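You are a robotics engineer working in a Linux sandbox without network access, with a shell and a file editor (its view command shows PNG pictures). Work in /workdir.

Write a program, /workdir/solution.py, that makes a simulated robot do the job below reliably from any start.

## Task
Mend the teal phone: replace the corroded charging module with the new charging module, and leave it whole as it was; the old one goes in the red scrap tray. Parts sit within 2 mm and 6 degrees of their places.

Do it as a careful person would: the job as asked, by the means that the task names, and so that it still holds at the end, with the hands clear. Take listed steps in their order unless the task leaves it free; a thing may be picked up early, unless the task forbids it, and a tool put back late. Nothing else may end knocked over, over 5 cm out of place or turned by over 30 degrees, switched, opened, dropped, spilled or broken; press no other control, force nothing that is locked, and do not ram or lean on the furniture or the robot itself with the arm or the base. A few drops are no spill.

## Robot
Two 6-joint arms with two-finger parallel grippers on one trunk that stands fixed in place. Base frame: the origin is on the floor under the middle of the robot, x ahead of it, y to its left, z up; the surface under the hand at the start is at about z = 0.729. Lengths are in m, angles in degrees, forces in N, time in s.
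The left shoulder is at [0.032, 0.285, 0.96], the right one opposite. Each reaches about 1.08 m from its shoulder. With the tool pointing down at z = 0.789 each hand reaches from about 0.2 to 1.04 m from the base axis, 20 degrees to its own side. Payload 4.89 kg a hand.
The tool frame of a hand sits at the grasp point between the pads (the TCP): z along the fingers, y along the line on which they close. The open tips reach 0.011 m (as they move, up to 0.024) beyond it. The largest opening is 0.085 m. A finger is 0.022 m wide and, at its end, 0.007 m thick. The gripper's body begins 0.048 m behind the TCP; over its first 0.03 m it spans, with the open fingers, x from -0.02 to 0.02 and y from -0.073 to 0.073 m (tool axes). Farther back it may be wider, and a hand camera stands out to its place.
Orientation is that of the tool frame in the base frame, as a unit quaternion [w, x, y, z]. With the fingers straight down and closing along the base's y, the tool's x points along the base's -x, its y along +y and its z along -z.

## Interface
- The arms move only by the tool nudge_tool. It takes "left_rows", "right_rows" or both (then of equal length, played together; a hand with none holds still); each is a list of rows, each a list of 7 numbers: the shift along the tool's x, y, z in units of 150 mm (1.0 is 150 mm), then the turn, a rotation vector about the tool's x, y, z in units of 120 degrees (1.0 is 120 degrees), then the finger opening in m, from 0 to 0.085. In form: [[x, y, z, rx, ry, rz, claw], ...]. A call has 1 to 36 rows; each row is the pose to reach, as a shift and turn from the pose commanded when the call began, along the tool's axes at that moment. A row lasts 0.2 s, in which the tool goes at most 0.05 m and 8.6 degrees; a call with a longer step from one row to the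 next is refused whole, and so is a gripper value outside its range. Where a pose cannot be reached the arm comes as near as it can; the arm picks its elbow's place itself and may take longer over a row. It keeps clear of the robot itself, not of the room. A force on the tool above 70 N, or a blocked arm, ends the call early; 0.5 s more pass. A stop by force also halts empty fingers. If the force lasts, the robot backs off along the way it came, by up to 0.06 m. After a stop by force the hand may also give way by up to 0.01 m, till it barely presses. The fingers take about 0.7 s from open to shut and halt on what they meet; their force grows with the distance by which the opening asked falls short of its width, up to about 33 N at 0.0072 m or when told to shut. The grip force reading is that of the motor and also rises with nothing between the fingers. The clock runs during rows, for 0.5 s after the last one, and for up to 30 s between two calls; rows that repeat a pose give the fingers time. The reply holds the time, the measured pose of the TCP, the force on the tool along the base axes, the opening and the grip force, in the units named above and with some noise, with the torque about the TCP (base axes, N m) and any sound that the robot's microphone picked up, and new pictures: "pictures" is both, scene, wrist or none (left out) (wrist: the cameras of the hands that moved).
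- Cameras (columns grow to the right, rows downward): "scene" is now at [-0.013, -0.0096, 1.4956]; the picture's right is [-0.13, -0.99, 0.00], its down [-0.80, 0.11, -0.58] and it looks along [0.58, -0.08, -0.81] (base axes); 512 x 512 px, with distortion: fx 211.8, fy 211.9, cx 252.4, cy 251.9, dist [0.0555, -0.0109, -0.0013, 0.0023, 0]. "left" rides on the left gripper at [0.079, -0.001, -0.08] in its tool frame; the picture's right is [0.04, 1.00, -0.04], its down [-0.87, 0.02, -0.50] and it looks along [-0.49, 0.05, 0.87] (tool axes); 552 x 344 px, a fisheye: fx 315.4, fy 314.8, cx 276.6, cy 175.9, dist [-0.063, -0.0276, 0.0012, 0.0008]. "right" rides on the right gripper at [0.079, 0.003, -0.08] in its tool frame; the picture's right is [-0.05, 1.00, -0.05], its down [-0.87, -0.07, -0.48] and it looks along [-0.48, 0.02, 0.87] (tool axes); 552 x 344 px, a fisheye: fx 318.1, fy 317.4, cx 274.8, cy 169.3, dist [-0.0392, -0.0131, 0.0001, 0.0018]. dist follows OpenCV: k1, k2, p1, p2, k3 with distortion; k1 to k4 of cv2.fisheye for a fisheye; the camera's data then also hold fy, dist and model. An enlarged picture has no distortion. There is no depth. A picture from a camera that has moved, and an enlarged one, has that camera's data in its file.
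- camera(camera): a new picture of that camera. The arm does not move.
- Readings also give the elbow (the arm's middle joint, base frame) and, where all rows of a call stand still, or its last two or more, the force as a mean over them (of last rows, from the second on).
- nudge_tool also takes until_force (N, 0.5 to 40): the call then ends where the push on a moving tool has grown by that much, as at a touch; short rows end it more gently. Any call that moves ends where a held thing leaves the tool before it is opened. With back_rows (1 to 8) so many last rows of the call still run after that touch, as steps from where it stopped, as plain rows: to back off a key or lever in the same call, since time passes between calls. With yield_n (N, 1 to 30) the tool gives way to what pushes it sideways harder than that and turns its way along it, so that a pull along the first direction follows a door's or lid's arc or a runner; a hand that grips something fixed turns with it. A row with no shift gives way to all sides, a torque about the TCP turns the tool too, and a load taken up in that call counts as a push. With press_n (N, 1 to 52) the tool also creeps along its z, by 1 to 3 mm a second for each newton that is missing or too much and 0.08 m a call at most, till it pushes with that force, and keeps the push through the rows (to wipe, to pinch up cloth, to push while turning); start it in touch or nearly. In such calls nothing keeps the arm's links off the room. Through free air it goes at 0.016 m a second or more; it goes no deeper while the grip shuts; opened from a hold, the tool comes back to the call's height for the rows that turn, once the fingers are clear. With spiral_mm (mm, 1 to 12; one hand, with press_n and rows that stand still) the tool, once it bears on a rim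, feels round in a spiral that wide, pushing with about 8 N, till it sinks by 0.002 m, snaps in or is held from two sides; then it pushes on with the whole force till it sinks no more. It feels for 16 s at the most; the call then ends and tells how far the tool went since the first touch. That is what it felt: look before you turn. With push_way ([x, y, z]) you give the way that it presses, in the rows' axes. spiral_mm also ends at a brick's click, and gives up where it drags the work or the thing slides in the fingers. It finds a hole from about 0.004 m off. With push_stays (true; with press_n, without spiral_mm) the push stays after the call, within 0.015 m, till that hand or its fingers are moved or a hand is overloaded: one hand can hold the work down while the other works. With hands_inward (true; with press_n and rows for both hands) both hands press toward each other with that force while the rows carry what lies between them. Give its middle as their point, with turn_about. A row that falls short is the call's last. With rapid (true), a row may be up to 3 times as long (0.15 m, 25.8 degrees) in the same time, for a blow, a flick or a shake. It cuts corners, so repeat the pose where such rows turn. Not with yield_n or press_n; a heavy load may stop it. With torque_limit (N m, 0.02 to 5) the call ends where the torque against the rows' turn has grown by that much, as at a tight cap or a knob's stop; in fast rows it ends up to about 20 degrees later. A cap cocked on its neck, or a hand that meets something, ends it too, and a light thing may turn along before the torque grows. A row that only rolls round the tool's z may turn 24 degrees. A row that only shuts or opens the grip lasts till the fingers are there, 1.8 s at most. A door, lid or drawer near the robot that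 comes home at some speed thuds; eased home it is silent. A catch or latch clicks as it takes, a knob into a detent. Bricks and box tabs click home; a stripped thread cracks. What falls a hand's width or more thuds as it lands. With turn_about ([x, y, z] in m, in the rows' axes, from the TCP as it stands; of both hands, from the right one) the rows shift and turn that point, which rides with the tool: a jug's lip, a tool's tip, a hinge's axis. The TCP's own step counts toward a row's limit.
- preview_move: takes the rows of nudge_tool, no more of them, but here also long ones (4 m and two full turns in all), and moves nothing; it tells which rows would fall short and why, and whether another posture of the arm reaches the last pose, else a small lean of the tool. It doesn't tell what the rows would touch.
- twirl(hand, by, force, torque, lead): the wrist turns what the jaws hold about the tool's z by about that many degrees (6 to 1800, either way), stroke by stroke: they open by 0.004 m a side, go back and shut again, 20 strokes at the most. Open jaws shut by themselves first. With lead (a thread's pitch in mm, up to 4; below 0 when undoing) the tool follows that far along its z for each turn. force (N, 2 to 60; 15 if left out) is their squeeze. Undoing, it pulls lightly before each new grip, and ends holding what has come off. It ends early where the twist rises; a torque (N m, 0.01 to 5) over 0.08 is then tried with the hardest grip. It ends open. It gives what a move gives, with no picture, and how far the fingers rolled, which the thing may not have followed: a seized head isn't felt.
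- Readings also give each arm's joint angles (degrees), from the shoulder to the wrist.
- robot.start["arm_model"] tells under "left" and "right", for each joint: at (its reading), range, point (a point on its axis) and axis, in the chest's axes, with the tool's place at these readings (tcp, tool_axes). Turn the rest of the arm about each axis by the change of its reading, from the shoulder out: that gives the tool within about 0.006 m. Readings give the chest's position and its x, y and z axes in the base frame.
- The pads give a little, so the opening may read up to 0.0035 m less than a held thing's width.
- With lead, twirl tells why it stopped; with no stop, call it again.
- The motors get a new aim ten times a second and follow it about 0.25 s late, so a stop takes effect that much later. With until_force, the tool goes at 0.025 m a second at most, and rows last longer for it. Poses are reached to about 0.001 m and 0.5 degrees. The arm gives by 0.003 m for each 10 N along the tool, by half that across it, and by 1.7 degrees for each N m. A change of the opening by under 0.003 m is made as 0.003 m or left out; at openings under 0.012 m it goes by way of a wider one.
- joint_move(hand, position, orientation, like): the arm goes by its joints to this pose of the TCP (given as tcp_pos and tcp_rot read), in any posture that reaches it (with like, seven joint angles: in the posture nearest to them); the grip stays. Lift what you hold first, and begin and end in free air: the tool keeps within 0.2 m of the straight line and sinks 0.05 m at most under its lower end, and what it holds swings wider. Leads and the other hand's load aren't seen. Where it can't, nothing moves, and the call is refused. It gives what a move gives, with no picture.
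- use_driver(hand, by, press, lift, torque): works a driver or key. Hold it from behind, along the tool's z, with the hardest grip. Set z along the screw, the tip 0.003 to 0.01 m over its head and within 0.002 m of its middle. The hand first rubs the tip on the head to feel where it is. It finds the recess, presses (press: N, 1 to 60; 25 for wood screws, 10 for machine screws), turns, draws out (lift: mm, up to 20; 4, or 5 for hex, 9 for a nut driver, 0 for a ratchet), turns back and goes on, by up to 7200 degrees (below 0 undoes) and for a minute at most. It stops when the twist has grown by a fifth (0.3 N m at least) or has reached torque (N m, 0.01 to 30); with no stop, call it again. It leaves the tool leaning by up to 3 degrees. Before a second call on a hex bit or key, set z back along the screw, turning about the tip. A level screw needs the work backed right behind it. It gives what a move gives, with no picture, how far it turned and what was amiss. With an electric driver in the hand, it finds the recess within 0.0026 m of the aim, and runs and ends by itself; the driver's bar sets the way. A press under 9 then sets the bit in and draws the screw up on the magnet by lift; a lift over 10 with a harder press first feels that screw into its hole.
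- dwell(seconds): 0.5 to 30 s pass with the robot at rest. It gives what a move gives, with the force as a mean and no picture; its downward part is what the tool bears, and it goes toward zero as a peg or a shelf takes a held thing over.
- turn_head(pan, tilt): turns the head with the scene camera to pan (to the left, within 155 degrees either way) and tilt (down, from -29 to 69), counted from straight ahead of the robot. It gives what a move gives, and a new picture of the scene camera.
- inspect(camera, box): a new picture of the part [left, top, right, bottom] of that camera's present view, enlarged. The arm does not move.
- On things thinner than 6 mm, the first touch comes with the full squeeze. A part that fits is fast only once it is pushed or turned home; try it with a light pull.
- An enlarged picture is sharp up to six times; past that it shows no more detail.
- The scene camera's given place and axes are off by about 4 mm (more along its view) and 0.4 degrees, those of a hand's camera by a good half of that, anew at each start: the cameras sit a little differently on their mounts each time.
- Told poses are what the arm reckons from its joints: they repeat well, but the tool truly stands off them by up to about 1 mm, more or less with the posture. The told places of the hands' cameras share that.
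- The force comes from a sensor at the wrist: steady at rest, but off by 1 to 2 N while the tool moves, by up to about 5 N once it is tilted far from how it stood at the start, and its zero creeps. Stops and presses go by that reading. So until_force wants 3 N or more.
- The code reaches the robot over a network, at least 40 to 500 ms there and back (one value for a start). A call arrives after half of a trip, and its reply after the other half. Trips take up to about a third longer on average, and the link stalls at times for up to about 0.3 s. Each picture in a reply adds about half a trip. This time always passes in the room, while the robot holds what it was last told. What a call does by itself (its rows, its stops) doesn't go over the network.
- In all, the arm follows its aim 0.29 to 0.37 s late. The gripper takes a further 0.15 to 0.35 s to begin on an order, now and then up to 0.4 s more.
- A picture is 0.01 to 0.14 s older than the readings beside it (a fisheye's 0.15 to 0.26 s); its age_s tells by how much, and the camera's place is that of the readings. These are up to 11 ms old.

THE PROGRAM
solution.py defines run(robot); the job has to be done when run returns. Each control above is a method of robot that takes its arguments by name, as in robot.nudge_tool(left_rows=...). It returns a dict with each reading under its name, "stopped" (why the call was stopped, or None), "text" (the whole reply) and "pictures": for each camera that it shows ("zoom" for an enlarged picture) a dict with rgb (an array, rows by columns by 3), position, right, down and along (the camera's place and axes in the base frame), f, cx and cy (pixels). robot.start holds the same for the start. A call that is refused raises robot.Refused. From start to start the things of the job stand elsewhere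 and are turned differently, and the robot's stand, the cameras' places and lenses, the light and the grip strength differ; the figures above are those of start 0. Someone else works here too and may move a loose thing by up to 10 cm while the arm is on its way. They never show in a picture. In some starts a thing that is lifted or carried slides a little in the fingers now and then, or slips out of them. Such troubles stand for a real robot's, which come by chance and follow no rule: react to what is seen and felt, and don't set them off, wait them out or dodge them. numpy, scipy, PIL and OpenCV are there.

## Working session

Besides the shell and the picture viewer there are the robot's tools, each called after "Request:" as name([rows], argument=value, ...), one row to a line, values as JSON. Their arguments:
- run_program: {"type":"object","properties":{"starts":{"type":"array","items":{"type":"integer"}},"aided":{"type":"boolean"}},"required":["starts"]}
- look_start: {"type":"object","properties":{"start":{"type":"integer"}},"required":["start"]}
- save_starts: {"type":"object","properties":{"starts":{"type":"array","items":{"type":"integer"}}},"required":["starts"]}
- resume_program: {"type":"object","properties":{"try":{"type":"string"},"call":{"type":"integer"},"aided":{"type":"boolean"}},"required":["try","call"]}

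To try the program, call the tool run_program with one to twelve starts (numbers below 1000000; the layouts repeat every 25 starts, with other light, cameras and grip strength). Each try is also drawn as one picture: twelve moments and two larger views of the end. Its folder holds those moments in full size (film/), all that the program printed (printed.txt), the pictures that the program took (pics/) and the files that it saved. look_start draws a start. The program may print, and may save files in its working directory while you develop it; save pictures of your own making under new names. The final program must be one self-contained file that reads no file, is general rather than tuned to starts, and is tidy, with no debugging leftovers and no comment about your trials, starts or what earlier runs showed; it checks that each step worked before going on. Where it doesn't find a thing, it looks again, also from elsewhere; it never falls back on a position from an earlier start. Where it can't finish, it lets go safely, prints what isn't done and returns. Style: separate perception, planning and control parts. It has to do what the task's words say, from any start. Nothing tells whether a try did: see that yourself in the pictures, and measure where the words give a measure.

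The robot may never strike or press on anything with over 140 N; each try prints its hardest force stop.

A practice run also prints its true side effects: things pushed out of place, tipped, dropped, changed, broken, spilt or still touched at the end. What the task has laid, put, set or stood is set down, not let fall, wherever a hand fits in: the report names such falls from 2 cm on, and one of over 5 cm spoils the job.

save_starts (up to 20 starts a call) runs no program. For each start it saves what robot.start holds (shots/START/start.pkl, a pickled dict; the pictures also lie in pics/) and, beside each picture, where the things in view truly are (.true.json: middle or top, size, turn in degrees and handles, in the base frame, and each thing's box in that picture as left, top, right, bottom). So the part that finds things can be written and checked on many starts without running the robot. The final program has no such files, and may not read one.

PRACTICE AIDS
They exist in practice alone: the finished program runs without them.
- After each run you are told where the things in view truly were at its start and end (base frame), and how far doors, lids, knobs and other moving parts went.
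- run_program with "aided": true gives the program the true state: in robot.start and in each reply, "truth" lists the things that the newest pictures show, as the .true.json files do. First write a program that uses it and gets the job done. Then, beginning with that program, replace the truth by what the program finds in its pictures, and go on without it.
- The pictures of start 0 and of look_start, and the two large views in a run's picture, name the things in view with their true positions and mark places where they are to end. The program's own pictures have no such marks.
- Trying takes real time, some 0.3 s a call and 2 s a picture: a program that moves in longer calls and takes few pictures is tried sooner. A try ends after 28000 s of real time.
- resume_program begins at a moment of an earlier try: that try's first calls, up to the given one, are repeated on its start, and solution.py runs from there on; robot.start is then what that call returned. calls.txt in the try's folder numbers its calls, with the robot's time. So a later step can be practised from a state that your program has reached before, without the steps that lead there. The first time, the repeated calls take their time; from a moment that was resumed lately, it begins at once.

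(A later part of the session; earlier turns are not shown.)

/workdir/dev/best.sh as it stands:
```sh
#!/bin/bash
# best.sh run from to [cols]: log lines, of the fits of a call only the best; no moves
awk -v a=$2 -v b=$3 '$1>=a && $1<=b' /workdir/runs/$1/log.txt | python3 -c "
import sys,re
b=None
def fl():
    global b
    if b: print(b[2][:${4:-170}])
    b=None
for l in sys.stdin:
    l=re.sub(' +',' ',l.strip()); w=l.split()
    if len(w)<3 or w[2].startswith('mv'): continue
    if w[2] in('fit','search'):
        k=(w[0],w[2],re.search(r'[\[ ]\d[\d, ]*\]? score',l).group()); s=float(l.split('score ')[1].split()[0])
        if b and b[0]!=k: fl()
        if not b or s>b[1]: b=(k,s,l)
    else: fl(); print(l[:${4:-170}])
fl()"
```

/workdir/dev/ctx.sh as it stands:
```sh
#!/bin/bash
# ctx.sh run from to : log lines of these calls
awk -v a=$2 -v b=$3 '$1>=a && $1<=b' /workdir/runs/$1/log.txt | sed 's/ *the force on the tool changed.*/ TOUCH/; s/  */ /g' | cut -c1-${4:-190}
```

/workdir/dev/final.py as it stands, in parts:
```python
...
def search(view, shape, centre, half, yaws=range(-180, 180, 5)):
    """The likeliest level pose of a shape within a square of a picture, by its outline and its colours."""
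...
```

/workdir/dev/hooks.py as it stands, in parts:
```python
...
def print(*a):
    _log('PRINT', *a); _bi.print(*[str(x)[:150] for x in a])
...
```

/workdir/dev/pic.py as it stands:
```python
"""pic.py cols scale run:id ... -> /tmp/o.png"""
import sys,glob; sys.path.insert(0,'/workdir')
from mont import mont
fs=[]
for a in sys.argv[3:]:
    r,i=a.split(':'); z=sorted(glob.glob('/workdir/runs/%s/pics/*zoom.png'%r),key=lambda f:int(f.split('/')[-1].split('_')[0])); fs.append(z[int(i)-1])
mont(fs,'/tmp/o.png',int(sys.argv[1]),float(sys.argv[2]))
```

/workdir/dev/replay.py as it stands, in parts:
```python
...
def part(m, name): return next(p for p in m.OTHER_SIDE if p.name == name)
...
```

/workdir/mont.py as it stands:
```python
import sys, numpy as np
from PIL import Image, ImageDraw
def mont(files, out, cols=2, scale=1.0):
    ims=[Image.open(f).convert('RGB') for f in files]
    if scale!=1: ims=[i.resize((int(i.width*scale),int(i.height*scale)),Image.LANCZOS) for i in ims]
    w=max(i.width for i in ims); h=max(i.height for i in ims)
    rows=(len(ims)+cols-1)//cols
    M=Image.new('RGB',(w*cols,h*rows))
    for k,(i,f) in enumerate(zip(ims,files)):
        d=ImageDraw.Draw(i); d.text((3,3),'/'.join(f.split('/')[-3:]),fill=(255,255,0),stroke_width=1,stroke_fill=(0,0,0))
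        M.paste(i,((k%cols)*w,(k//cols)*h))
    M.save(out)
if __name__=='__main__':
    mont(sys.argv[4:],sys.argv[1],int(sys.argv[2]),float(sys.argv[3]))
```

```bash
cd /workdir && grep -E "PRINT|==|-rake|-turn|  tray|newcomer" runs/041_start38/log.txt | cut -c1-150 | sed -n 1,75p; echo; n=$(grep -m1 "PRINT" runs/041_start88/log.txt | awk '{print $1}'); dev/ctx.sh 041_start88 $((n-12)) $((n+3)) 170
```

```text
  6  10.9   tray 2 score 0.97 (920.1 -92.8 746.3 | 75.0 0.0 0.0) [None, None]
 26  59.7   tray 9 score 0.98 (928.4 -88.1 742.3 | 75.0 0.0 0.0) [None, None]
 26  59.7 == take_out back cover
 42  99.1 == take_out battery
 58 133.7 == take_out speaker box
 74 168.4 == take_out link strip
 90 203.8 == scrap corroded module
100 226.8 PRINT Trying again: stopped in row 7 (left hand): the held thing left the tool; the commanded pose is now the measured one
102 230.2 == scrap corroded module
110 247.2   tray 22 score 0.28 (936.5 -78.1 742.3 | -15.0 0.0 0.0) [None, None]
112 253.6   tray 23 score 0.98 (928.4 -88.1 742.3 | 75.0 0.0 0.0) [None, None]
123 282.8 PRINT Trying again: stopped in row 9 (left hand): the held thing left the tool; the commanded pose is now the measured one
125 285.8 == scrap corroded module
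133 303.2   tray 28 score 0.84 (928.7 -91.4 742.3 | 80.0 0.0 0.0) [None, None]
133 303.2 PRINT Trying again: the corroded module is out of reach
133 303.2 == scrap corroded module
137 313.3   tray 30 score 0.89 (928.9 -102.1 742.3 | 0.0 0.0 0.0) [None, None]
137 313.3 PRINT Trying again: the corroded module is out of reach
137 313.3 == scrap corroded module
139 319.4  -rake corroded module
159 380.5   newcomer corroded module 35 (929.7 -27.0 740.5 | 166.8 0.0 0.0) None
195 465.2 PRINT Trying again: the corroded module does not lie flat
195 465.2 == scrap corroded module
203 487.5   newcomer corroded module 57 (930.0 -27.0 740.5 | 166.4 0.0 0.0) None
209 504.6   tray 60 score 0.88 (938.6 -64.2 742.3 | 75.0 0.0 0.0) [None, None]
212 512.9 PRINT Trying again: the fingers do not get down beside the corroded module
214 516.4 == scrap corroded module
222 535.4   newcomer corroded module 64 (930.3 -27.0 740.5 | 167.3 0.0 0.0) None
258 622.1  -rake corroded module
278 676.9   newcomer corroded module 86 (924.5 -58.4 740.5 | 78.7 0.0 0.0) None
318 781.0 PRINT Trying again: the corroded module does not lie flat
318 781.0 == scrap corroded module
326 802.1   newcomer corroded module 110 (909.8 -66.8 740.5 | 117.7 0.0 0.0) None
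362 894.3  -rake corroded module
382 947.8   newcomer corroded module 132 (882.5 -7.4 740.5 | -138.7 0.0 0.0) None
388 966.9   tray 135 score 0.89 (897.0 -28.6 742.3 | 75.0 0.0 0.0) [None, None]
391 974.8 PRINT Trying again: the fingers do not get down beside the corroded module
393 978.1 == scrap corroded module
397 986.7   tray 137 score 0.85 (895.3 -24.6 742.3 | 75.0 0.0 0.0) [None, None]
400 994.8 PRINT Trying again: the fingers do not get down beside the corroded module
402 998.1 == scrap corroded module
406 1004.5   tray 139 score 0.84 (895.4 -23.9 742.3 | 75.0 0.0 0.0) [None, None]
410 1014.6 PRINT Trying again: the fingers do not get down beside the corroded module
412 1018.0 == scrap corroded module
415 1021.6  -rake corroded module
435 1076.9   tray 144 score 0.85 (902.4 1.7 742.3 | 75.0 0.0 0.0) [None, None]
438 1084.9 PRINT Trying again: the fingers do not get down beside the corroded module
440 1088.2 == scrap corroded module
448 1109.4   newcomer corroded module 148 (892.1 19.2 740.5 | -164.0 0.0 0.0) None
484 1201.7  -rake corroded module
505 1258.0   tray 170 score 0.83 (902.0 2.0 742.3 | 80.0 0.0 0.0) [None, None]
505 1258.0 == put_in new module
507 1264.8   newcomer new module 171 (830.6 -1.0 740.5 | 92.2 0.0 0.0) None
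522 1297.8 PRINT Trying again: stopped in row 4 (left hand): the held thing left the tool; the commanded pose is now the measured one
524 1300.7 == put_in new module
546 1342.3 PRINT Trying again: the new module does not lie in its seat
546 1342.3 == put_in new module
593 1429.7 PRINT Trying again: the new module did not snap home
601 1448.3 == put_in new module
635 1514.5 == put_in link strip
664 1574.8 == put_in speaker box
695 1637.4 == put_in battery
727 1700.4 == put_in back cover
760 1767.7 == scrap corroded module
764 1776.9   tray 200 score 0.83 (901.5 2.2 742.3 | 80.0 0.0 0.0) [None, None]
764 1776.9 PRINT The phone is mended and the corroded module lies in the scrap tray.

169 324.9 mvL F tip (28.1 0.1 4.8 | -0.7 -1.1 0.3) err [0.02 0.07 0. ] w 13.3/8.2 g 18 f [0.2 0.6 0.9] : TOUCH
169 324.9 rest -0.7
170 326.7 mvL tip (28.1 0.1 5.0 | -0.7 -1.1 0.3) err [0.02 0.07 0. ] w 19.2/19.2 g 0 f [0.6 0.7 0.7] 
171 327.9 mvL tip (28.2 0.1 18.8 | -0.7 -1.1 0.3) err [-0.08 0.07 -0.3 ] w 19.2/19.2 g 0 f [ 0.6 0.2 -0.7] 
172 329.9 mvL tip (26.6 0.0 30.3 | -0.1 -0.1 0.2) err [ 0.43 -0.02 0.18] w 29.1/29.2 g 0 f [ 0.3 0.2 -0.8] 
173 329.9 fit link strip [33] score 0.83 seat (0.2 0.2 0.8 | 1.6 -0.3 0.6) chg (0.1 0.1 0.4 | 1.8 -0.2 0.4) 
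173 329.9 -press_home link strip
174 335.2 mvL tip (-0.3 0.2 14.0 | 89.8 -0.2 -0.2) err [-0.43 -0.11 0.02] w 56.4/56.6 g 0 f [0.3 0.8 0.3] 
175 337.6 mvL F tip (-0.4 -0.0 9.4 | 89.8 -0.1 -0.1) err [-0.33 0.11 0.01] w 56.4/56.6 g 0 f [0.5 0.2 0.8] : TOUCH
176 339.1 mvL F tip (-0.4 -0.0 9.4 | 89.8 -0.1 -0.1) err [-0.33 0.11 0.01] w 56.4/56.6 g 0 f [ 0.4 -0.1 0.9] : TOUCH
176 339.1 proud 1.4
177 340.2 mvL tip (-0.3 -0.0 9.3 | 89.8 -0.2 -0.2) err [-0.33 0.11 -1.89] w 56.4/56.6 g 0 f [-0.1 0.2 3.9] 
178 341.6 mvL tip (-0.1 -0.0 9.2 | 89.8 -0.1 -0.2) err [-0.61 0.16 -3.69] w 56.7/56.6 g 2 f [-1.2 0.7 6.9] 
179 343.0 mvL tip (-0.0 0.3 9.1 | 89.8 -0.1 -0.2) err [-0.95 -0.02 -5.39] w 57.7/56.6 g 4 f [-2.2 0.8 10.8] 
180 344.4 mvL tip (-0.0 0.4 9.0 | 89.8 -0.0 -0.5) err [-1.24 0.01 -7.39] w 57.3/56.6 g 3 f [-0.9 -1.3 11.9] 
181 346.1 mvL tip (0.9 -0.0 8.7 | 89.8 0.1 -0.5) err [0. 0. 0.] w 56.4/56.6 g 0 f [ 0.1 0.2 -0.4] heard: snap stops so far: 1, the hardest at 70 N : the force on the tool
181 346.1 PRINT Trying again: stopped in row 3 (left hand): the force on the tool passed its limit at 70 N (the readings are from after the stop); the commanded pose is n
181 346.1 -let_go
182 347.5 mvL tip (0.8 -0.1 8.8 | 89.8 0.3 -0.7) err [ 0.1 0. -0.1] w 56.4/56.6 g 0 f [ 0. 0.3 -0.2] stops so far: 1, the hardest at 70 N 
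183 348.9 mvL tip (0.8 0.1 28.9 | 89.8 0.3 -0.7) err [ 0. -0.2 -0.1] w 56.4/56.6 g 0 f [ 0.2 -0.6 0.3] stops so far: 1, the hardest at 70 N 
183 348.9 == put_in link strip
184 353.7 mvL tip (26.8 0.8 30.9 | 1.7 -0.0 -0.3) err [ 0.36 -0.01 -0.03] w 29.1/29.2 g 0 f [0.3 0.5 0.7] stops so far: 1, the hardest at 70 N 
```

```bash
cd /workdir && dev/ctx.sh 041_start38 91 101 170 | grep -v " fit "; dev/best.sh 041_start38 101 160 170;  dev/ctx.sh 041_start38 114 123 170 | grep -v " fit "; python3 dev/pic.py 3 0.65 041_start38:19 041_start38:21 041_start38:26 041_start38:27 041_start38:28 041_start38:35
```

```text
 91 209.1 mvL tip (-47.3 0.2 29.4 | 90.1 0.0 0.2) err [-0.49 -0.15 -0.48] w 37.3/36.8 g 0 f [0.2 0.3 0. ] 
 92 209.1 -grasp corroded module
 93 212.4 mvL tip (-48.5 1.0 18.3 | 90.1 0.0 0.2) err [-0.76 -0.25 0.46] w 24.4/24.8 g 0 f [0. 0.7 1. ] 
 94 214.2 mvL F tip (-49.2 1.1 9.2 | 90.1 0.0 0.2) err [-0.06 -0.35 -0.01] w 24.4/24.8 g 0 f [0.2 0.4 0.3] 
 95 215.8 mvL tip (-49.5 0.8 10.5 | 90.1 0.0 0.2) err [ 0.24 -0.05 -0.3 ] w 24.4/24.8 g 0 f [0.3 0.2 0.3] 
 96 218.2 mvL F tip (-49.4 0.9 2.5 | 90.1 0.0 0.2) err [ 0.14 -0.15 -1.21] w 24.4/24.8 g 0 f [-0.7 0.5 3.5] 
 97 220.4 mvL tip (-49.0 0.8 2.7 | 90.1 -0.0 -0.2) err [-0.06 -0.05 -1.51] w 20.7/18.8 g 20 f [-1.2 0.4 4.9] 
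 98 222.2 mvL tip (-49.0 0.8 2.7 | 90.1 -0.0 -0.2) err [-0.06 -0.05 -1.51] w 20.7/15.8 g 20 f [-1. 0.8 5.1] 
 98 222.2 hold Hold(width=23.0, depth=2.9, at=(0, 0), yaw=90, play=4, tight=True, lean=0)
 99 224.6 mvL tip (-49.0 0.8 17.1 | 90.1 -0.0 -0.2) err [-0.06 -0.05 0.09] w 20.7/15.8 g 20 f [0.1 0. 0.1] heard: pop 
 99 224.6 -carry
100 226.8 mvL tip (8.1 -103.4 15.7 | 106.2 7.9 -8.2) err [0. 0. 0.] w 14.0/15.8 g 0 f [-0.6 0.5 0.8] : the held thing left the tool; the comman
100 226.8 PRINT Trying again: stopped in row 7 (left hand): the held thing left the tool; the commanded pose is now the measured one
100 226.8 -let_go
101 228.9 mvL tip (8.1 -103.6 16.2 | 106.2 8.0 -8.2) err [0. 0.2 0. ] w 25.3/24.8 g 0 f [-0.7 1.3 0.8] 
102 230.2 == scrap corroded module
104 233.2 fit corroded module [19] score 0.00 seat (55.2 -103.2 13.7 | 17.1 -8.0 -7.9) chg (0.0 0.0 0.0 | 0.0 0.0 0.0)
104 233.2 -hunt corroded module
104 233.2 -seek corroded module
106 237.7 search corroded module 20 score 0.47 (853.8 61.5 752.4 | 10.0 0.0 0.0)
106 237.7 fit corroded module [20] score 0.69 seat (37.9 -66.4 -14.8 | 15.5 -1.1 19.2) chg (-0.3 -2.8 1.9 | 2.1 -1.1 19.2)
108 243.2 fit corroded module [20, 21] score 0.78 seat (38.0 -69.0 -11.6 | 16.9 -0.6 24.9) chg (-0.6 -1.1 4.8 | 1.0 1.9 3.4)
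108 243.2 fit corroded module [21] score 0.89 seat (37.9 -68.8 -11.8 | 16.4 -1.4 24.9) chg (-0.0 0.1 -0.3 | -0.1 -0.6 -0.0)
110 247.2 tray 22 score 0.28 (936.5 -78.1 742.3 | -15.0 0.0 0.0) [None, None]
112 253.6 tray 23 score 0.98 (928.4 -88.1 742.3 | 75.0 0.0 0.0) [None, None]
114 262.3 fit corroded module [24] score 0.88 seat (38.0 -68.9 -11.6 | 16.4 -1.4 24.9) chg (0.0 -0.0 0.3 | -0.1 -0.0 -0.0)
114 262.3 -grasp corroded module
120 275.9 hold Hold(width=23.0, depth=2.9, at=(0, 0), yaw=90, play=4, tight=True, lean=-12)
121 277.6 -carry
123 282.8 PRINT Trying again: stopped in row 9 (left hand): the held thing left the tool; the commanded pose is now the measured one
123 282.8 -let_go
125 285.8 == scrap corroded module
127 288.8 fit corroded module [25] score 0.08 seat (109.9 -202.7 12.5 | 34.4 -7.5 -10.0) chg (-1.4 0.8 0.2 | 0.0 -0.1 0.1)
127 288.8 -hunt corroded module
127 288.8 -seek corroded module
129 293.5 search corroded module 26 score 0.58 (911.9 -49.1 752.4 | -15.0 0.0 0.0)
129 293.5 fit corroded module [26] score 0.90 seat (102.4 -178.0 -9.5 | -11.3 -3.8 33.1) chg (-1.6 -1.9 8.3 | 1.6 -3.5 13.1)
131 298.9 fit corroded module [26, 27] score 0.84 seat (102.5 -178.5 -8.5 | -10.9 -3.1 28.7) chg (0.2 0.3 1.3 | -0.1 0.7 -5.2)
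131 298.9 fit corroded module [27] score 0.91 seat (102.7 -178.4 -8.7 | -10.9 -2.5 28.5) chg (0.2 0.1 -0.3 | -0.3 0.5 0.0)
133 303.2 tray 28 score 0.84 (928.7 -91.4 742.3 | 80.0 0.0 0.0) [None, None]
133 303.2 -grasp corroded module
133 303.2 PRINT Trying again: the corroded module is out of reach
133 303.2 -let_go
133 303.2 == scrap corroded module
135 309.4 fit corroded module [29] score 0.79 seat (103.0 -179.1 -8.3 | -9.1 -0.0 28.2) chg (0.4 -0.4 0.6 | 0.4 3.0 -0.2)
137 313.3 tray 30 score 0.89 (928.9 -102.1 742.3 | 0.0 0.0 0.0) [None, None]
137 313.3 -grasp corroded module
137 313.3 PRINT Trying again: the corroded module is out of reach
137 313.3 -let_go
137 313.3 == scrap corroded module
139 319.4 fit corroded module [31] score 0.91 seat (102.4 -178.7 -8.0 | -9.7 -0.8 28.3) chg (-0.6 0.4 0.1 | -0.2 -0.9 0.1)
139 319.4 -rake corroded module
153 361.8 fit corroded module [32] score 0.10 seat (101.1 -178.5 -8.1 | -8.5 -1.5 28.5) chg (-1.3 -0.0 0.0 | 1.4 -0.1 0.2)
153 361.8 -hunt corroded module
153 361.8 -seek corroded module
155 367.7 search corroded module 33 score 0.63 (926.6 -26.1 730.5 | -15.0 0.0 0.0)
155 367.7 fit corroded module [33] score 0.80 seat (109.4 -155.3 -18.3 | -11.0 3.5 -0.7) chg (1.8 0.4 -1.6 | 0.6 3.5 -0.7)
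157 373.2 fit corroded module [33, 34] score 0.70 seat (108.8 -155.3 -17.5 | -11.6 3.0 -0.5) chg (-0.6 -0.1 1.1 | -0.6 9.6 0.1)
157 373.2 fit corroded module [34] score 0.64 seat (108.5 -155.2 -17.9 | -12.2 -0.2 -0.0) chg (-0.3 0.0 -0.4 | -0.6 -3.2 0.5)
159 380.5 newcomer corroded module 35 (929.7 -27.0 740.5 | 166.8 0.0 0.0) None
159 380.5 -seek corroded module
114 262.3 -grasp corroded module
115 265.7 mvL tip (-7.8 -73.7 19.7 | 106.9 -12.9 -1.4) err [-0.59 -0.35 -0.24] w 24.8/24.8 g 0 f [-0.4 -0.8 -0.6] 
116 268.1 mvL F tip (-8.3 -73.8 -2.5 | 106.8 -12.9 -1.4) err [-0.09 -0.25 -0.05] w 24.8/24.8 g 0 f [-0.1 -0.5 -0.1] 
117 269.6 mvL tip (-8.2 -73.7 -1.5 | 106.8 -12.9 -1.4) err [-0.17 -0.57 -0.08] w 24.8/24.8 g 0 f [-0.3 -1.1 -0.8] 
118 272.0 mvL F tip (-8.9 -71.9 -10.3 | 106.9 -12.9 -1.4) err [ 0.09 -0.49 0.05] w 24.8/24.8 g 0 f [-0.6 -1.2 -0.6] 
119 274.3 mvL tip (-8.9 -72.5 -10.1 | 106.9 -12.9 -1.5) err [ 0.19 0.21 -0.35] w 21.2/18.8 g 21 f [-0.5 -1.1 -0.7] 
120 275.9 mvL tip (-8.9 -72.5 -10.1 | 106.9 -12.9 -1.5) err [ 0.19 0.21 -0.35] w 21.2/15.8 g 20 f [ 0. -1. -1.] 
120 275.9 hold Hold(width=23.0, depth=2.9, at=(0, 0), yaw=90, play=4, tight=True, lean=-12)
121 277.6 mvL tip (-8.8 -72.3 -2.6 | 106.9 -12.9 -1.5) err [0.09 0.01 0.15] w 21.2/15.8 g 20 f [-0.8 -1. -1.3] 
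121 277.6 -carry
122 280.0 mvL tip (-8.7 -73.9 17.3 | 106.8 12.2 0.0) err [ 0.29 0.27 -1.13] w 21.2/15.8 g 20 f [0.3 0.9 1. ] 
123 282.8 mvL tip (66.7 -207.0 16.7 | 121.5 21.9 -8.0) err [0. 0. 0.] w 14.5/15.8 g 0 f [-1.2 1.5 1.1] : the held thing left the tool; the comman
123 282.8 PRINT Trying again: stopped in row 9 (left hand): the held thing left the tool; the commanded pose is now the measured one
123 282.8 -let_go
```

View /tmp/o.png

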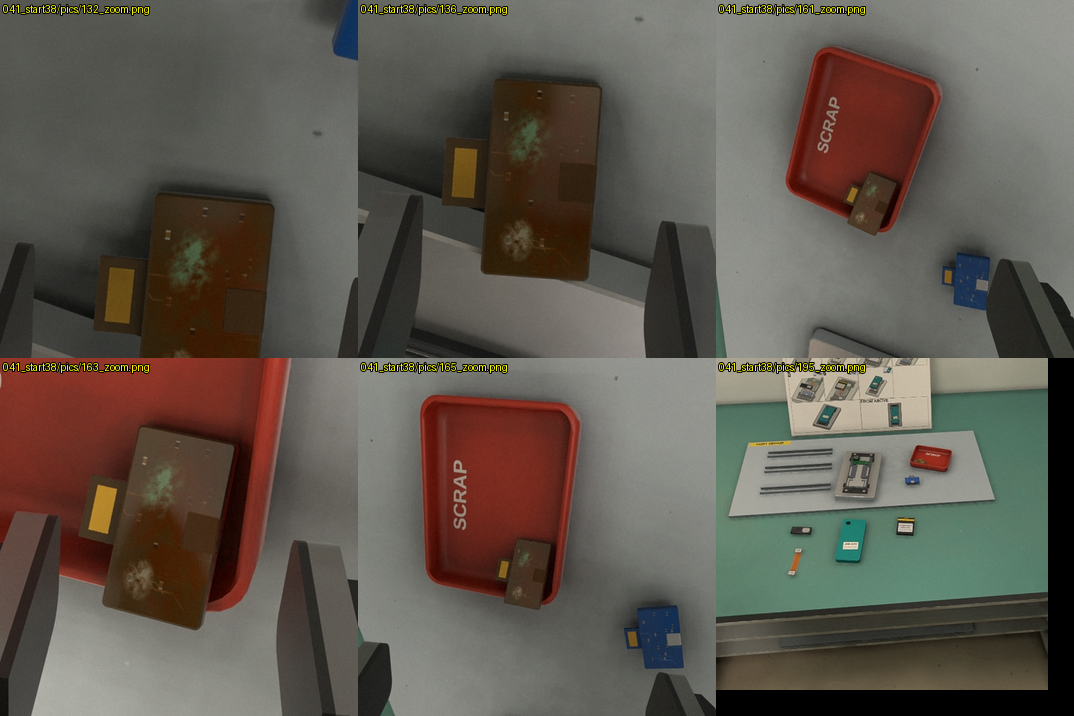

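```bash
cd /workdir && grep -h "slide" runs/041_start38/log.txt | cut -c1-100; cat dev/slides.py | head -30; python3 - <<'E'
import glob,re,os,collections,numpy as np
# slips per run, push force before snap per part
S=collections.defaultdict(list)
for r in sorted(glob.glob('runs/03[5-8]*')+glob.glob('runs/041*')):
    f=r+'/log.txt'
    if not os.path.exists(f): continue
    L=open(f).read().splitlines(); part=None; sl=[]; big=[]; ph=''
    for i,l in enumerate(L):
        a=re.search(r'== \w+ (.*)',l)
        if a: part=a[1]
        a=re.search(r' -(\w+)',l[9:14]+l[14:30]) if ' -' in l[9:13] else None
        if a: ph=a[1]
        if 'PRINT' in l and 'left the tool' in l: sl.append(part.split()[0]+':'+ph)
        a=re.search(r'slide (.*) \((.*?)\)',l)
        if a:
            v=np.array([float(x) for x in a[2].replace('|','').split()])
            if np.abs(v[:3]).max()>1.3: big.append('%s%s'%(a[1].split()[0],v[:3].tolist()))
        if 'heard: snap' in l:
            b=re.search(r'f \[(.*?)\]',L[i-1])
            if b: S[part].append(float(b[1].split()[2]))
    if sl or big: print(os.path.basename(r),sl,big)
for k,v in S.items(): print(k,len(v),np.percentile(v,[0,25,50,75,100]).round(0))
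E
```

```text
 36  85.7   slide back cover (0.1 0.1 -0.2 | -0.0 0.0 -0.1)
 52 120.0   slide battery (0.0 0.5 -0.4 | 0.1 -0.1 -0.0)
 68 154.8   slide speaker box (-0.7 1.1 -0.7 | -0.3 -0.7 0.1)
 84 190.4   slide link strip (-0.0 0.3 -0.3 | 0.1 -0.6 -0.1)
520 1294.3   slide new module (-0.4 0.1 0.5 | 0.2 0.3 -0.1)
538 1328.3   slide new module (-0.2 -0.5 0.9 | 0.0 0.4 -0.0)
556 1359.8   slide new module (0.3 -0.2 -0.0 | -0.0 0.5 -0.1)
611 1470.0   slide new module (-0.7 0.7 1.0 | 0.0 0.4 0.1)
645 1537.3   slide link strip (0.2 0.1 0.3 | 0.2 0.2 0.1)
674 1597.5   slide speaker box (-0.5 -0.4 0.5 | 0.4 -0.4 0.0)
705 1659.6   slide battery (-0.3 0.4 0.1 | -0.0 -0.1 -0.0)
737 1724.0   slide back cover (0.3 -0.3 -0.3 | -0.1 0.0 0.1)
import sys,re,collections,numpy as np
d=collections.defaultdict(list)
for run in sys.argv[1:]:
    last=None
    for l in open(run+'/log.txt'):
        m=re.search(r'slide (.*?) (\((.*)\)|None)',l)
        if m:
            last=[run[5:]+':'+l.split()[0],[float(x) for x in m[3].replace('|','').split()] if m[3] else [99]*6,np.nan]; d[m[1]].append(last)
        m=re.search(r' rest (.*)',l)
        if m and last and np.isnan(last[2]): last[2]=float(m[1])
np.set_printoptions(precision=1,suppress=True,linewidth=200)
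for k,v in d.items():
    a=np.array([x[1]+[x[2]] for x in v]); med=np.nanmedian(a,0)
    print(k,len(a),'median',med,'mad',np.nanmedian(abs(a-med),0)*1.48)
    for x,r in zip(v,a):
        if (abs(r-med)>1.4).any(): print('    ',x[0],r)
035_start101 ['link:carry'] []
035_start106 ['back:grasp'] ['link[-0.2, -0.1, 1.6]']
035_start108 [] ['battery[-0.3, -1.6, 0.6]']
036_start103 [] ['back[0.1, 1.1, -5.8]']
036_start127 ['link:carry'] ['link[1.2, -0.3, 3.3]', 'link[-0.2, -0.5, 1.6]']
036_start128 [] ['back[0.1, -0.0, -2.6]']
036_start130 ['corroded:grasp', 'corroded:carry'] []
038_start13 ['corroded:grasp'] []
038_start150 ['corroded:grasp', 'corroded:grasp'] ['link[4.1, 0.0, 1.4]']
038_start152 [] ['link[2.8, 0.1, 0.8]', 'link[1.7, -0.4, 2.7]']
038_start153 ['link:carry', 'corroded:grasp', 'back:carry'] ['link[-2.0, -0.4, -0.9]', 'back[-0.3, -0.2, -5.2]']
041_start151 ['battery:carry'] ['speaker[-0.7, -0.3, -2.4]']
041_start155 [] ['back[-0.5, 0.0, -2.4]', 'link[0.1, -0.4, 4.0]', 'link[-0.6, -0.1, -1.7]']
041_start178 [] ['back[-1.3, 0.9, -4.6]']
041_start38 ['corroded:carry', 'corroded:carry', 'new:lower'] []
new module 37 [12. 18. 21. 24. 27.]
link strip 34 [ 4.  4.  8.  9. 14.]
speaker box 37 [ 8. 14. 17. 22. 27.]
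battery 37 [ 7. 12. 13. 16. 20.]
back cover 37 [10. 13. 18. 22. 24.]
```

```bash
cd /workdir && dev/ctx.sh 041_start38 513 636 150 | grep -vE " fit .*score 0\.[0-7]" | cut -c1-150 | awk 'NR<=125'
```

```text
513 1282.0 mvL F tip (-24.9 -137.6 -0.6 | 17.6 -0.1 -0.4) err [-0.78 -0.25 -0. ] w 42.8/42.8 g 0 f [-0.3 0.1 1.7] : TOUCH
514 1283.5 mvL F tip (-25.2 -137.3 -2.2 | 17.6 -0.1 -0.4) err [-0.47 -0.57 -0.36] w 42.8/42.8 g 0 f [-0.1 -0.2 0.6] 
515 1285.8 mvL F tip (-25.3 -137.3 -8.7 | 17.6 -0.1 -0.2) err [-0.37 -0.47 -0.26] w 42.8/42.8 g 0 f [-0.3 -0.1 0.4] 
516 1287.8 mvL tip (-25.3 -137.3 -9.3 | 17.6 -0.1 -0.2) err [-0.37 -0.47 -0.46] w 37.5/35.8 g 20 f [-0.3 -0.2 0.8] 
517 1289.5 mvL tip (-25.3 -137.3 -9.3 | 17.6 -0.1 -0.2) err [-0.37 -0.47 -0.46] w 37.5/32.8 g 20 f [-0.2 0. 0.5] 
517 1289.5 hold Hold(width=41.8, depth=3.4, at=(0, 0), yaw=0.0, play=5, tight=False, lean=0)
518 1291.2 mvL tip (-25.1 -137.6 -1.6 | 17.6 -0.1 -0.2) err [-0.57 -0.17 -0.16] w 37.5/32.8 g 21 f [-0.4 0.5 -0.2] 
518 1291.2 -carry
519 1294.3 mvL tip (-46.7 0.2 15.3 | 0.2 -0.4 -0.3) err [-0.41 0.09 0.02] w 37.5/32.8 g 20 f [ 0. -0.7 0.2] 
520 1294.3 fit new module [174] score 0.96 seat (0.1 0.0 13.1 | 0.2 0.1 -0.2) chg (-0.4 0.1 0.5 | 0.2 0.3 -0.1) 
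520 1294.3 slide new module (-0.4 0.1 0.5 | 0.2 0.3 -0.1)
520 1294.3 -lower
521 1296.2 mvL tip (-46.7 0.1 15.2 | 0.2 -0.4 -0.3) err [-0.18 0.01 0.11] w 37.5/32.8 g 20 f [-0.3 -0.5 0.4] 
522 1297.8 mvL F tip (-46.5 0.4 7.0 | 0.2 -0.4 -0.3) err [0. 0. 0.] w 27.6/32.8 g 3 f [0.8 1.5 1.6] : the held thing left the tool; the comman
522 1297.8 PRINT Trying again: stopped in row 4 (left hand): the held thing left the tool; the commanded pose is now the measured one
522 1297.8 -let_go
523 1299.5 mvL tip (-46.6 0.3 8.8 | 0.2 -0.4 -0.3) err [ 0.1 0.1 -0.1] w 42.8/42.8 g 0 f [-0.3 0. 0.9] 
524 1300.7 mvL tip (-46.9 0.1 20.4 | 0.2 -0.4 -0.3) err [0.4 0.3 0.3] w 42.8/42.8 g 0 f [ 0. -0.2 -0.3] 
524 1300.7 == put_in new module
525 1303.6 mvL tip (-47.1 0.3 35.7 | 0.2 0.2 0.2) err [-0.42 0.13 -0.19] w 54.1/53.8 g 0 f [-0.4 0.2 -0.2] 
526 1303.6 -hunt new module
526 1303.6 -seek new module
527 1307.9 mvL tip (-87.7 -0.1 130.1 | 0.2 -0.1 0.2) err [ 0.32 0.34 -0.29] w 85.1/85.0 g 0 f [ 0.5 -0.1 -0.2] 
528 1307.9 search new module 176 score 0.53 (837.4 133.6 730.5 | -5.0 0.0 0.0)
528 1307.9 search new module 176 score 0.65 (831.4 133.2 740.8 | -5.0 0.0 0.0)
528 1307.9 search new module 176 score 0.75 (824.0 133.4 752.4 | -5.0 0.0 0.0)
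528 1307.9 search new module 176 score 0.73 (819.4 133.6 761.6 | -5.0 0.0 0.0)
528 1307.9 fit new module [176] score 0.93 seat (0.2 -1.2 1.1 | -1.1 0.5 -0.0) chg (-5.9 -1.5 32.1 | 0.6 20.5 0.2) 
528 1307.9 fit new module [176] score 0.93 seat (0.1 -1.2 1.2 | -1.1 0.6 -0.0) chg (-10.6 -0.6 17.9 | 0.6 0.6 -0.0) 
528 1307.9 fit new module [176] score 0.93 seat (0.1 -1.2 1.2 | -1.1 0.5 -0.0) chg (-3.8 -0.6 20.5 | 0.6 20.5 0.2) 
528 1307.9 fit new module [176] score 0.93 seat (0.1 -1.2 1.3 | -1.1 0.7 -0.0) chg (-3.3 -0.1 6.5 | 0.5 0.7 -0.0) 
528 1307.9 fit new module [176] score 0.93 seat (0.1 -1.2 1.3 | -1.1 0.6 -0.0) chg (-0.9 -0.1 7.2 | 0.6 20.6 0.2) 
528 1307.9 fit new module [176] score 0.93 seat (0.0 -1.2 1.4 | -1.1 0.7 -0.0) chg (1.3 0.1 -2.5 | 0.6 0.7 -0.0) 
528 1307.9 fit new module [176] score 0.93 seat (0.1 -1.2 1.4 | -1.1 0.6 -0.0) chg (0.4 0.1 -2.9 | 0.6 20.6 0.2) 
528 1307.9 fit new module [176] score 0.93 seat (0.0 -1.2 1.4 | -1.1 0.7 -0.0) chg (-0.2 -0.0 0.3 | 0.0 0.2 -0.0) 
528 1307.9 fit new module [176] score 0.93 seat (0.0 -1.2 1.4 | -1.1 0.7 -0.0) chg (-0.2 -0.0 0.3 | 0.0 -9.8 -0.0) 
528 1307.9 fit new module [176] score 0.93 seat (0.1 -1.2 1.4 | -1.1 0.6 -0.0) chg (-0.1 -0.0 0.3 | 0.0 10.2 -0.0) 
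528 1307.9 fit new module [176] score 0.93 seat (0.0 -1.2 1.4 | -1.1 0.7 0.0) chg (-0.2 0.0 0.3 | -0.0 0.2 -10.0) 
528 1307.9 fit new module [176] score 0.93 seat (0.0 -1.2 1.4 | -1.1 0.7 -0.1) chg (-0.2 -0.1 0.3 | 0.0 0.2 9.9) 
529 1313.0 mvL tip (-47.3 -1.3 30.6 | -1.0 0.1 -0.1) err [-0.19 0.06 0.61] w 54.1/53.8 g 0 f [-0.2 0.2 0.4] 
530 1313.0 fit new module [176, 177] score 0.93 seat (0.2 -1.2 1.0 | -1.1 0.7 0.0) chg (0.1 0.0 -0.4 | 0.0 -0.0 0.1) 
530 1313.0 fit new module [176, 177] score 0.93 seat (0.2 -1.2 1.0 | -1.1 0.6 0.0) chg (0.1 0.0 -0.4 | 0.0 10.0 0.1) 
530 1313.0 fit new module [176, 177] score 0.93 seat (0.2 -1.2 1.0 | -1.1 0.7 0.0) chg (0.1 -0.0 -0.4 | 0.0 0.0 -9.9) 
530 1313.0 fit new module [176, 177] score 0.92 seat (0.2 -1.2 1.0 | -1.1 0.8 -0.0) chg (0.1 0.1 -0.4 | 0.0 0.1 10.0) 
530 1313.0 fit new module [177] score 0.97 seat (-0.4 -1.1 1.5 | -1.1 0.0 -0.0) chg (-0.6 0.0 0.5 | -0.0 -0.7 -0.1) 
530 1313.0 fit new module [177] score 0.98 seat (-0.3 -1.1 1.5 | -1.1 0.3 -0.1) chg (-0.5 0.0 0.4 | -0.0 -0.4 -0.1) 
530 1313.0 -grasp new module
531 1316.7 mvL tip (-48.5 -1.2 20.9 | -1.0 0.1 -0.1) err [ 0.41 0.04 -0.24] w 42.8/42.8 g 0 f [-0.1 0. 1.2] 
532 1318.6 mvL F tip (-48.0 -1.2 10.7 | -1.0 0.1 -0.1) err [-0.09 0.04 0.16] w 42.8/42.8 g 0 f [0. 0.3 0.5] 
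533 1320.8 mvL F tip (-48.0 -1.3 4.4 | -1.0 0.1 -0.1) err [-0.09 0.14 0.06] w 43.2/42.8 g 0 f [0. 0.2 0.4] 
534 1323.0 mvL tip (-47.9 -1.4 3.8 | -1.0 -0.3 -0.1) err [ 0.01 0.24 -0.14] w 37.5/35.8 g 20 f [-0.1 0. 0.6] 
535 1324.7 mvL tip (-47.9 -1.4 3.8 | -1.0 -0.3 -0.1) err [ 0.01 0.24 -0.14] w 37.5/32.8 g 21 f [-0.2 0.3 0.6] 
535 1324.7 hold Hold(width=41.8, depth=3.4, at=(0, 0), yaw=0.0, play=5, tight=False, lean=0)
536 1326.4 mvL tip (-48.0 -1.5 11.9 | -1.0 -0.3 -0.1) err [ 0.11 0.34 -0.24] w 37.5/32.8 g 20 f [-0.4 0.2 -0.1] 
536 1326.4 -carry
537 1328.3 mvL tip (-48.2 -0.4 15.5 | -0.1 -0.3 -0.1) err [ 0.6 0.11 -0.49] w 37.5/32.8 g 20 f [-0.2 -0.4 0.1] 
538 1328.3 fit new module [178] score 0.95 seat (-0.8 -0.6 14.1 | -0.1 0.4 -0.0) chg (-0.2 -0.5 0.9 | 0.0 0.4 -0.0) 
538 1328.3 slide new module (-0.2 -0.5 0.9 | 0.0 0.4 -0.0)
538 1328.3 -lower
539 1330.4 mvL tip (-47.0 -0.1 15.4 | -0.1 -0.9 -0.1) err [-0.26 0.24 -0.2 ] w 37.5/32.8 g 20 f [-0.5 0.1 0.3] 
540 1332.2 mvL F tip (-46.7 0.5 6.1 | -0.1 -0.9 -0.1) err [-0.56 -0.26 0.51] w 37.5/32.8 g 20 f [-0.3 0.3 0.6] 
541 1334.5 mvL F tip (-46.9 0.2 3.9 | -0.1 -0.9 -0.1) err [-0.36 -0.06 0. ] w 37.5/32.8 g 20 f [-0.4 0.5 1.3] : TOUCH
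542 1336.2 mvL F tip (-46.9 0.2 3.9 | -0.1 -0.9 -0.1) err [-0.36 -0.06 0. ] w 37.5/32.8 g 20 f [-0.2 0.4 1.5] : TOUCH
542 1336.2 rest 1.3
543 1338.1 mvL tip (-46.9 0.2 4.7 | -0.1 -0.9 -0.1) err [-0.36 -0.06 -0. ] w 42.8/42.8 g 0 f [0. 0.1 0.5] 
544 1339.5 mvL tip (-46.8 0.4 20.6 | -0.1 -0.9 -0.1) err [-0.46 -0.16 0.06] w 42.8/42.8 g 0 f [ 0.2 0.5 -0.3] 
545 1342.3 mvL tip (-47.1 0.0 32.4 | -0.1 -0.3 -0.1) err [-0.13 0.01 -0.11] w 54.1/53.8 g 0 f [ 0. 0.1 -0.2] 
546 1342.3 fit new module [179] score 0.98 seat (0.1 0.1 2.7 | -0.1 0.2 0.2) chg (-0.4 0.1 0.2 | 0.0 0.4 0.3) 
546 1342.3 PRINT Trying again: the new module does not lie in its seat
546 1342.3 -let_go
546 1342.3 == put_in new module
547 1344.7 mvL tip (-47.2 0.0 32.4 | -0.1 0.1 -0.1) err [-0.53 0.07 0.13] w 54.1/53.8 g 0 f [-0.2 -0.1 -0.3] 
548 1344.7 fit new module [180] score 0.98 seat (-0.1 0.2 2.6 | -0.0 0.3 0.2) chg (-0.1 0.1 -0.1 | 0.0 0.3 0.2) 
548 1344.7 -grasp new module
549 1348.3 mvL tip (-48.4 -0.0 20.9 | -0.1 0.1 -0.1) err [ 0.55 0.19 -0.24] w 42.8/42.8 g 0 f [-0.1 -0.2 0.1] 
550 1350.2 mvL F tip (-47.5 -0.1 11.7 | -0.1 0.1 -0.1) err [-0.35 0.29 0.29] w 42.8/42.8 g 0 f [-0.6 0. 0.6] 
551 1352.4 mvL F tip (-47.6 -0.1 5.2 | -0.1 0.1 -0.1) err [-0.25 0.29 0.39] w 42.8/42.8 g 0 f [-0.3 0. 0.5] 
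552 1354.7 mvL tip (-47.6 -0.2 4.5 | -0.1 0.1 -0.1) err [-0.25 0.39 0.29] w 37.5/35.8 g 20 f [-0.1 0.4 0.9] 
553 1356.3 mvL tip (-47.6 -0.2 4.5 | -0.1 0.1 -0.1) err [-0.25 0.39 0.29] w 37.5/32.8 g 20 f [-0.2 0.8 0.8] 
553 1356.3 hold Hold(width=41.8, depth=3.4, at=(0, 0), yaw=0.0, play=5, tight=False, lean=0)
554 1358.0 mvL tip (-47.7 -0.1 12.9 | -0.1 0.1 -0.1) err [-0.15 0.29 -0.11] w 37.5/32.8 g 20 f [ 0. 0. -0.3] 
554 1358.0 -carry
555 1359.8 mvL tip (-47.8 -0.3 14.3 | -0.1 0.1 -0.1) err [ 0.26 -0.14 0.28] w 37.5/32.8 g 20 f [-0.2 0.3 -0.2] 
556 1359.8 fit new module [181] score 0.96 seat (0.0 -0.1 12.4 | -0.1 0.5 -0.1) chg (0.3 -0.2 -0.0 | -0.0 0.5 -0.1) 
556 1359.8 slide new module (0.3 -0.2 -0.0 | -0.0 0.5 -0.1)
556 1359.8 -lower
557 1361.7 mvL tip (-47.7 -0.4 14.3 | -0.1 -0.3 -0.1) err [-0.09 0.19 0.17] w 37.5/32.8 g 20 f [-0.4 0. -0.5] 
558 1363.6 mvL F tip (-47.6 -0.3 7.3 | -0.1 -0.3 -0.1) err [-0.19 0.09 -0.17] w 37.5/32.8 g 20 f [-0.2 0. 0.7] 
559 1365.5 mvL F tip (-47.5 -0.2 4.7 | -0.1 -0.3 -0.1) err [-0.29 -0.01 0. ] w 37.5/32.8 g 20 f [ 0.1 -0.1 1.6] : TOUCH
560 1367.2 mvL F tip (-47.5 -0.2 4.7 | -0.1 -0.3 -0.1) err [-0.29 -0.01 0. ] w 37.5/32.8 g 20 f [-0.2 -0.1 1.5] : TOUCH
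560 1367.2 rest 1.6
561 1369.3 mvL tip (-47.5 -0.2 5.5 | -0.1 -0.3 -0.1) err [-0.29 -0.01 0. ] w 42.8/42.8 g 0 f [-0.1 -0.2 0.9] 
562 1370.8 mvL tip (-47.9 -0.4 20.0 | -0.1 -0.3 -0.1) err [0.11 0.19 0.66] w 42.8/42.8 g 0 f [-0.3 0.2 -0.1] 
563 1373.7 mvL tip (-47.0 -0.3 32.0 | -0.1 -0.3 -0.1) err [-0.3 0.36 0.57] w 54.1/53.8 g 0 f [ 0.2 -0.4 -0.3] 
564 1373.7 fit new module [182] score 0.97 seat (0.4 -0.3 2.2 | -0.2 -0.2 0.1) chg (0.1 -0.3 -0.6 | -0.1 -0.2 0.2) 
564 1373.7 -press_home new module
565 1377.6 mvL tip (-47.7 -0.1 11.5 | -0.1 -0.2 -0.1) err [ 0.01 0.05 -0.13] w 0.0/0.0 g 27 f [-0.2 0.1 1. ] 
566 1380.2 mvL F tip (-47.7 -0.3 7.0 | -0.1 -0.1 -0.1) err [0. 0.24 0. ] w 0.0/0.0 g 27 f [-0.9 0.7 2.8] : TOUCH
567 1381.8 mvL F tip (-47.7 -0.2 7.0 | -0.1 -0.1 0.0) err [0. 0.24 0. ] w 0.0/0.0 g 26 f [0.1 0.3 0.5] : TOUCH
567 1381.8 proud 1.6
568 1383.4 mvL tip (-47.8 0.0 6.9 | -0.1 -0.1 0.0) err [ 0.1 -0.06 -1.9 ] w 0.0/0.0 g 25 f [-1.1 0.5 4.2] 
569 1385.1 mvL tip (-47.8 0.0 6.9 | -0.2 -0.1 0.0) err [-0.08 -0.03 -3.9 ] w 0.0/0.0 g 25 f [-2.1 0.9 8.3] 
570 1386.7 mvL tip (-47.8 0.0 6.8 | -0.2 -0.2 0.0) err [-0.41 0.06 -5.8 ] w 0.0/0.0 g 25 f [-2.8 1.3 12. ] 
571 1388.4 mvL tip (-47.8 0.0 6.8 | -0.1 -0.3 0.0) err [-0.74 0.21 -7.8 ] w 0.0/0.0 g 25 f [-1.6 1.2 14.9] 
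572 1390.0 mvL tip (-47.7 0.1 6.8 | -0.1 -0.5 0.0) err [-1.1 0.34 -9.8 ] w 0.0/0.0 g 25 f [-2.9 1.6 18.6] 
573 1391.7 mvL tip (-47.7 0.1 6.7 | -0.1 -0.6 -0.1) err [ -1.45 0.44 -11.7 ] w 0.0/0.0 g 25 f [-1.4 -0.6 21.3] 
574 1393.3 mvL tip (-47.7 0.1 6.7 | -0.1 -0.7 -0.1) err [ -1.67 0.3 -13.7 ] w 0.0/0.0 g 25 f [-2.3 0. 25.4] 
575 1395.1 mvL tip (-47.7 0.1 6.6 | -0.1 -0.6 0.0) err [ -2.03 0.26 -15.6 ] w 0.0/0.0 g 25 f [-3.8 2.2 28.9] 
576 1396.7 mvL tip (-47.7 0.1 6.6 | -0.1 -0.7 0.1) err [ -2.62 0.64 -17.6 ] w 0.0/0.0 g 25 f [-1.4 -0.7 32.2] 
577 1398.4 mvL tip (-47.7 0.1 6.6 | -0.1 -0.7 0.1) err [ -2.84 0.49 -19.6 ] w 0.0/0.0 g 25 f [-3.1 0.2 36. ] 
578 1400.0 mvL tip (-47.7 0.1 6.5 | -0.1 -0.9 0.1) err [ -3.22 0.48 -21.5 ] w 0.0/0.0 g 25 f [-1.7 0.5 38.9] 
579 1401.7 mvL tip (-47.7 0.1 6.5 | -0.1 -0.9 0.3) err [ -3.49 0.51 -23.5 ] w 0.0/0.0 g 25 f [-2.9 0.5 42.7] 
580 1403.4 mvL tip (-47.6 0.1 6.5 | -0.1 -0.9 0.3) err [ -4.04 0.54 -25.5 ] w 0.0/0.0 g 25 f [-3.7 0.9 44.7] 
581 1405.1 mvL tip (-47.6 0.1 6.5 | -0.1 -1.1 0.3) err [ -4.51 0.63 -27.5 ] w 0.0/0.0 g 25 f [-2.1 1.2 47.7] 
582 1408.5 mvL tip (-47.9 0.2 9.1 | -0.1 0.2 0.5) err [ 0. -0.06 -0.1 ] w 0.0/0.0 g 27 f [0. 0.5 0.4] 
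583 1410.6 mvL F tip (-47.6 0.3 7.2 | -0.1 0.2 0.5) err [-0.3 -0.06 -0. ] w 0.0/0.0 g 27 f [ 0. -0.2 1.3] : TOUCH
584 1412.2 mvL F tip (-47.6 0.3 7.2 | -0.1 0.2 0.5) err [-0.3 -0.06 -0. ] w 0.0/0.0 g 27 f [0.2 0.1 1.3] : TOUCH
584 1412.2 proud 1.8
585 1413.5 mvL tip (-47.9 0.0 18.6 | -0.1 0.2 0.5) err [0.01 0.15 0.16] w 0.0/0.0 g 27 f [0.2 0.1 0. ] 
586 1416.8 mvL tip (-47.8 0.1 31.8 | -0.1 0.2 0.5) err [ 0.39 -0.24 0.08] w 53.6/53.8 g 0 f [-0.1 0. -0.2] 
587 1416.8 fit new module [183] score 0.98 seat (0.5 -0.1 1.9 | -0.1 0.2 -0.0) chg (0.1 0.2 -0.3 | 0.1 0.2 -0.0) 
587 1416.8 -grasp new module
588 1420.3 mvL tip (-47.6 -0.1 20.6 | -0.1 0.2 0.5) err [0.27 0.12 0.06] w 42.8/42.8 g 0 f [-0.1 -0.2 0.7] 
589 1422.2 mvL F tip (-47.2 -0.2 11.3 | -0.1 0.2 -0.1) err [-0.13 0.02 -0.02] w 42.8/42.8 g 0 f [0.4 0.2 0.9] 
590 1424.5 mvL F tip (-47.2 -0.2 4.7 | -0.1 0.2 -0.1) err [-0.13 0.02 0.18] w 42.8/42.8 g 0 f [-0.1 0.2 0.6] 
```

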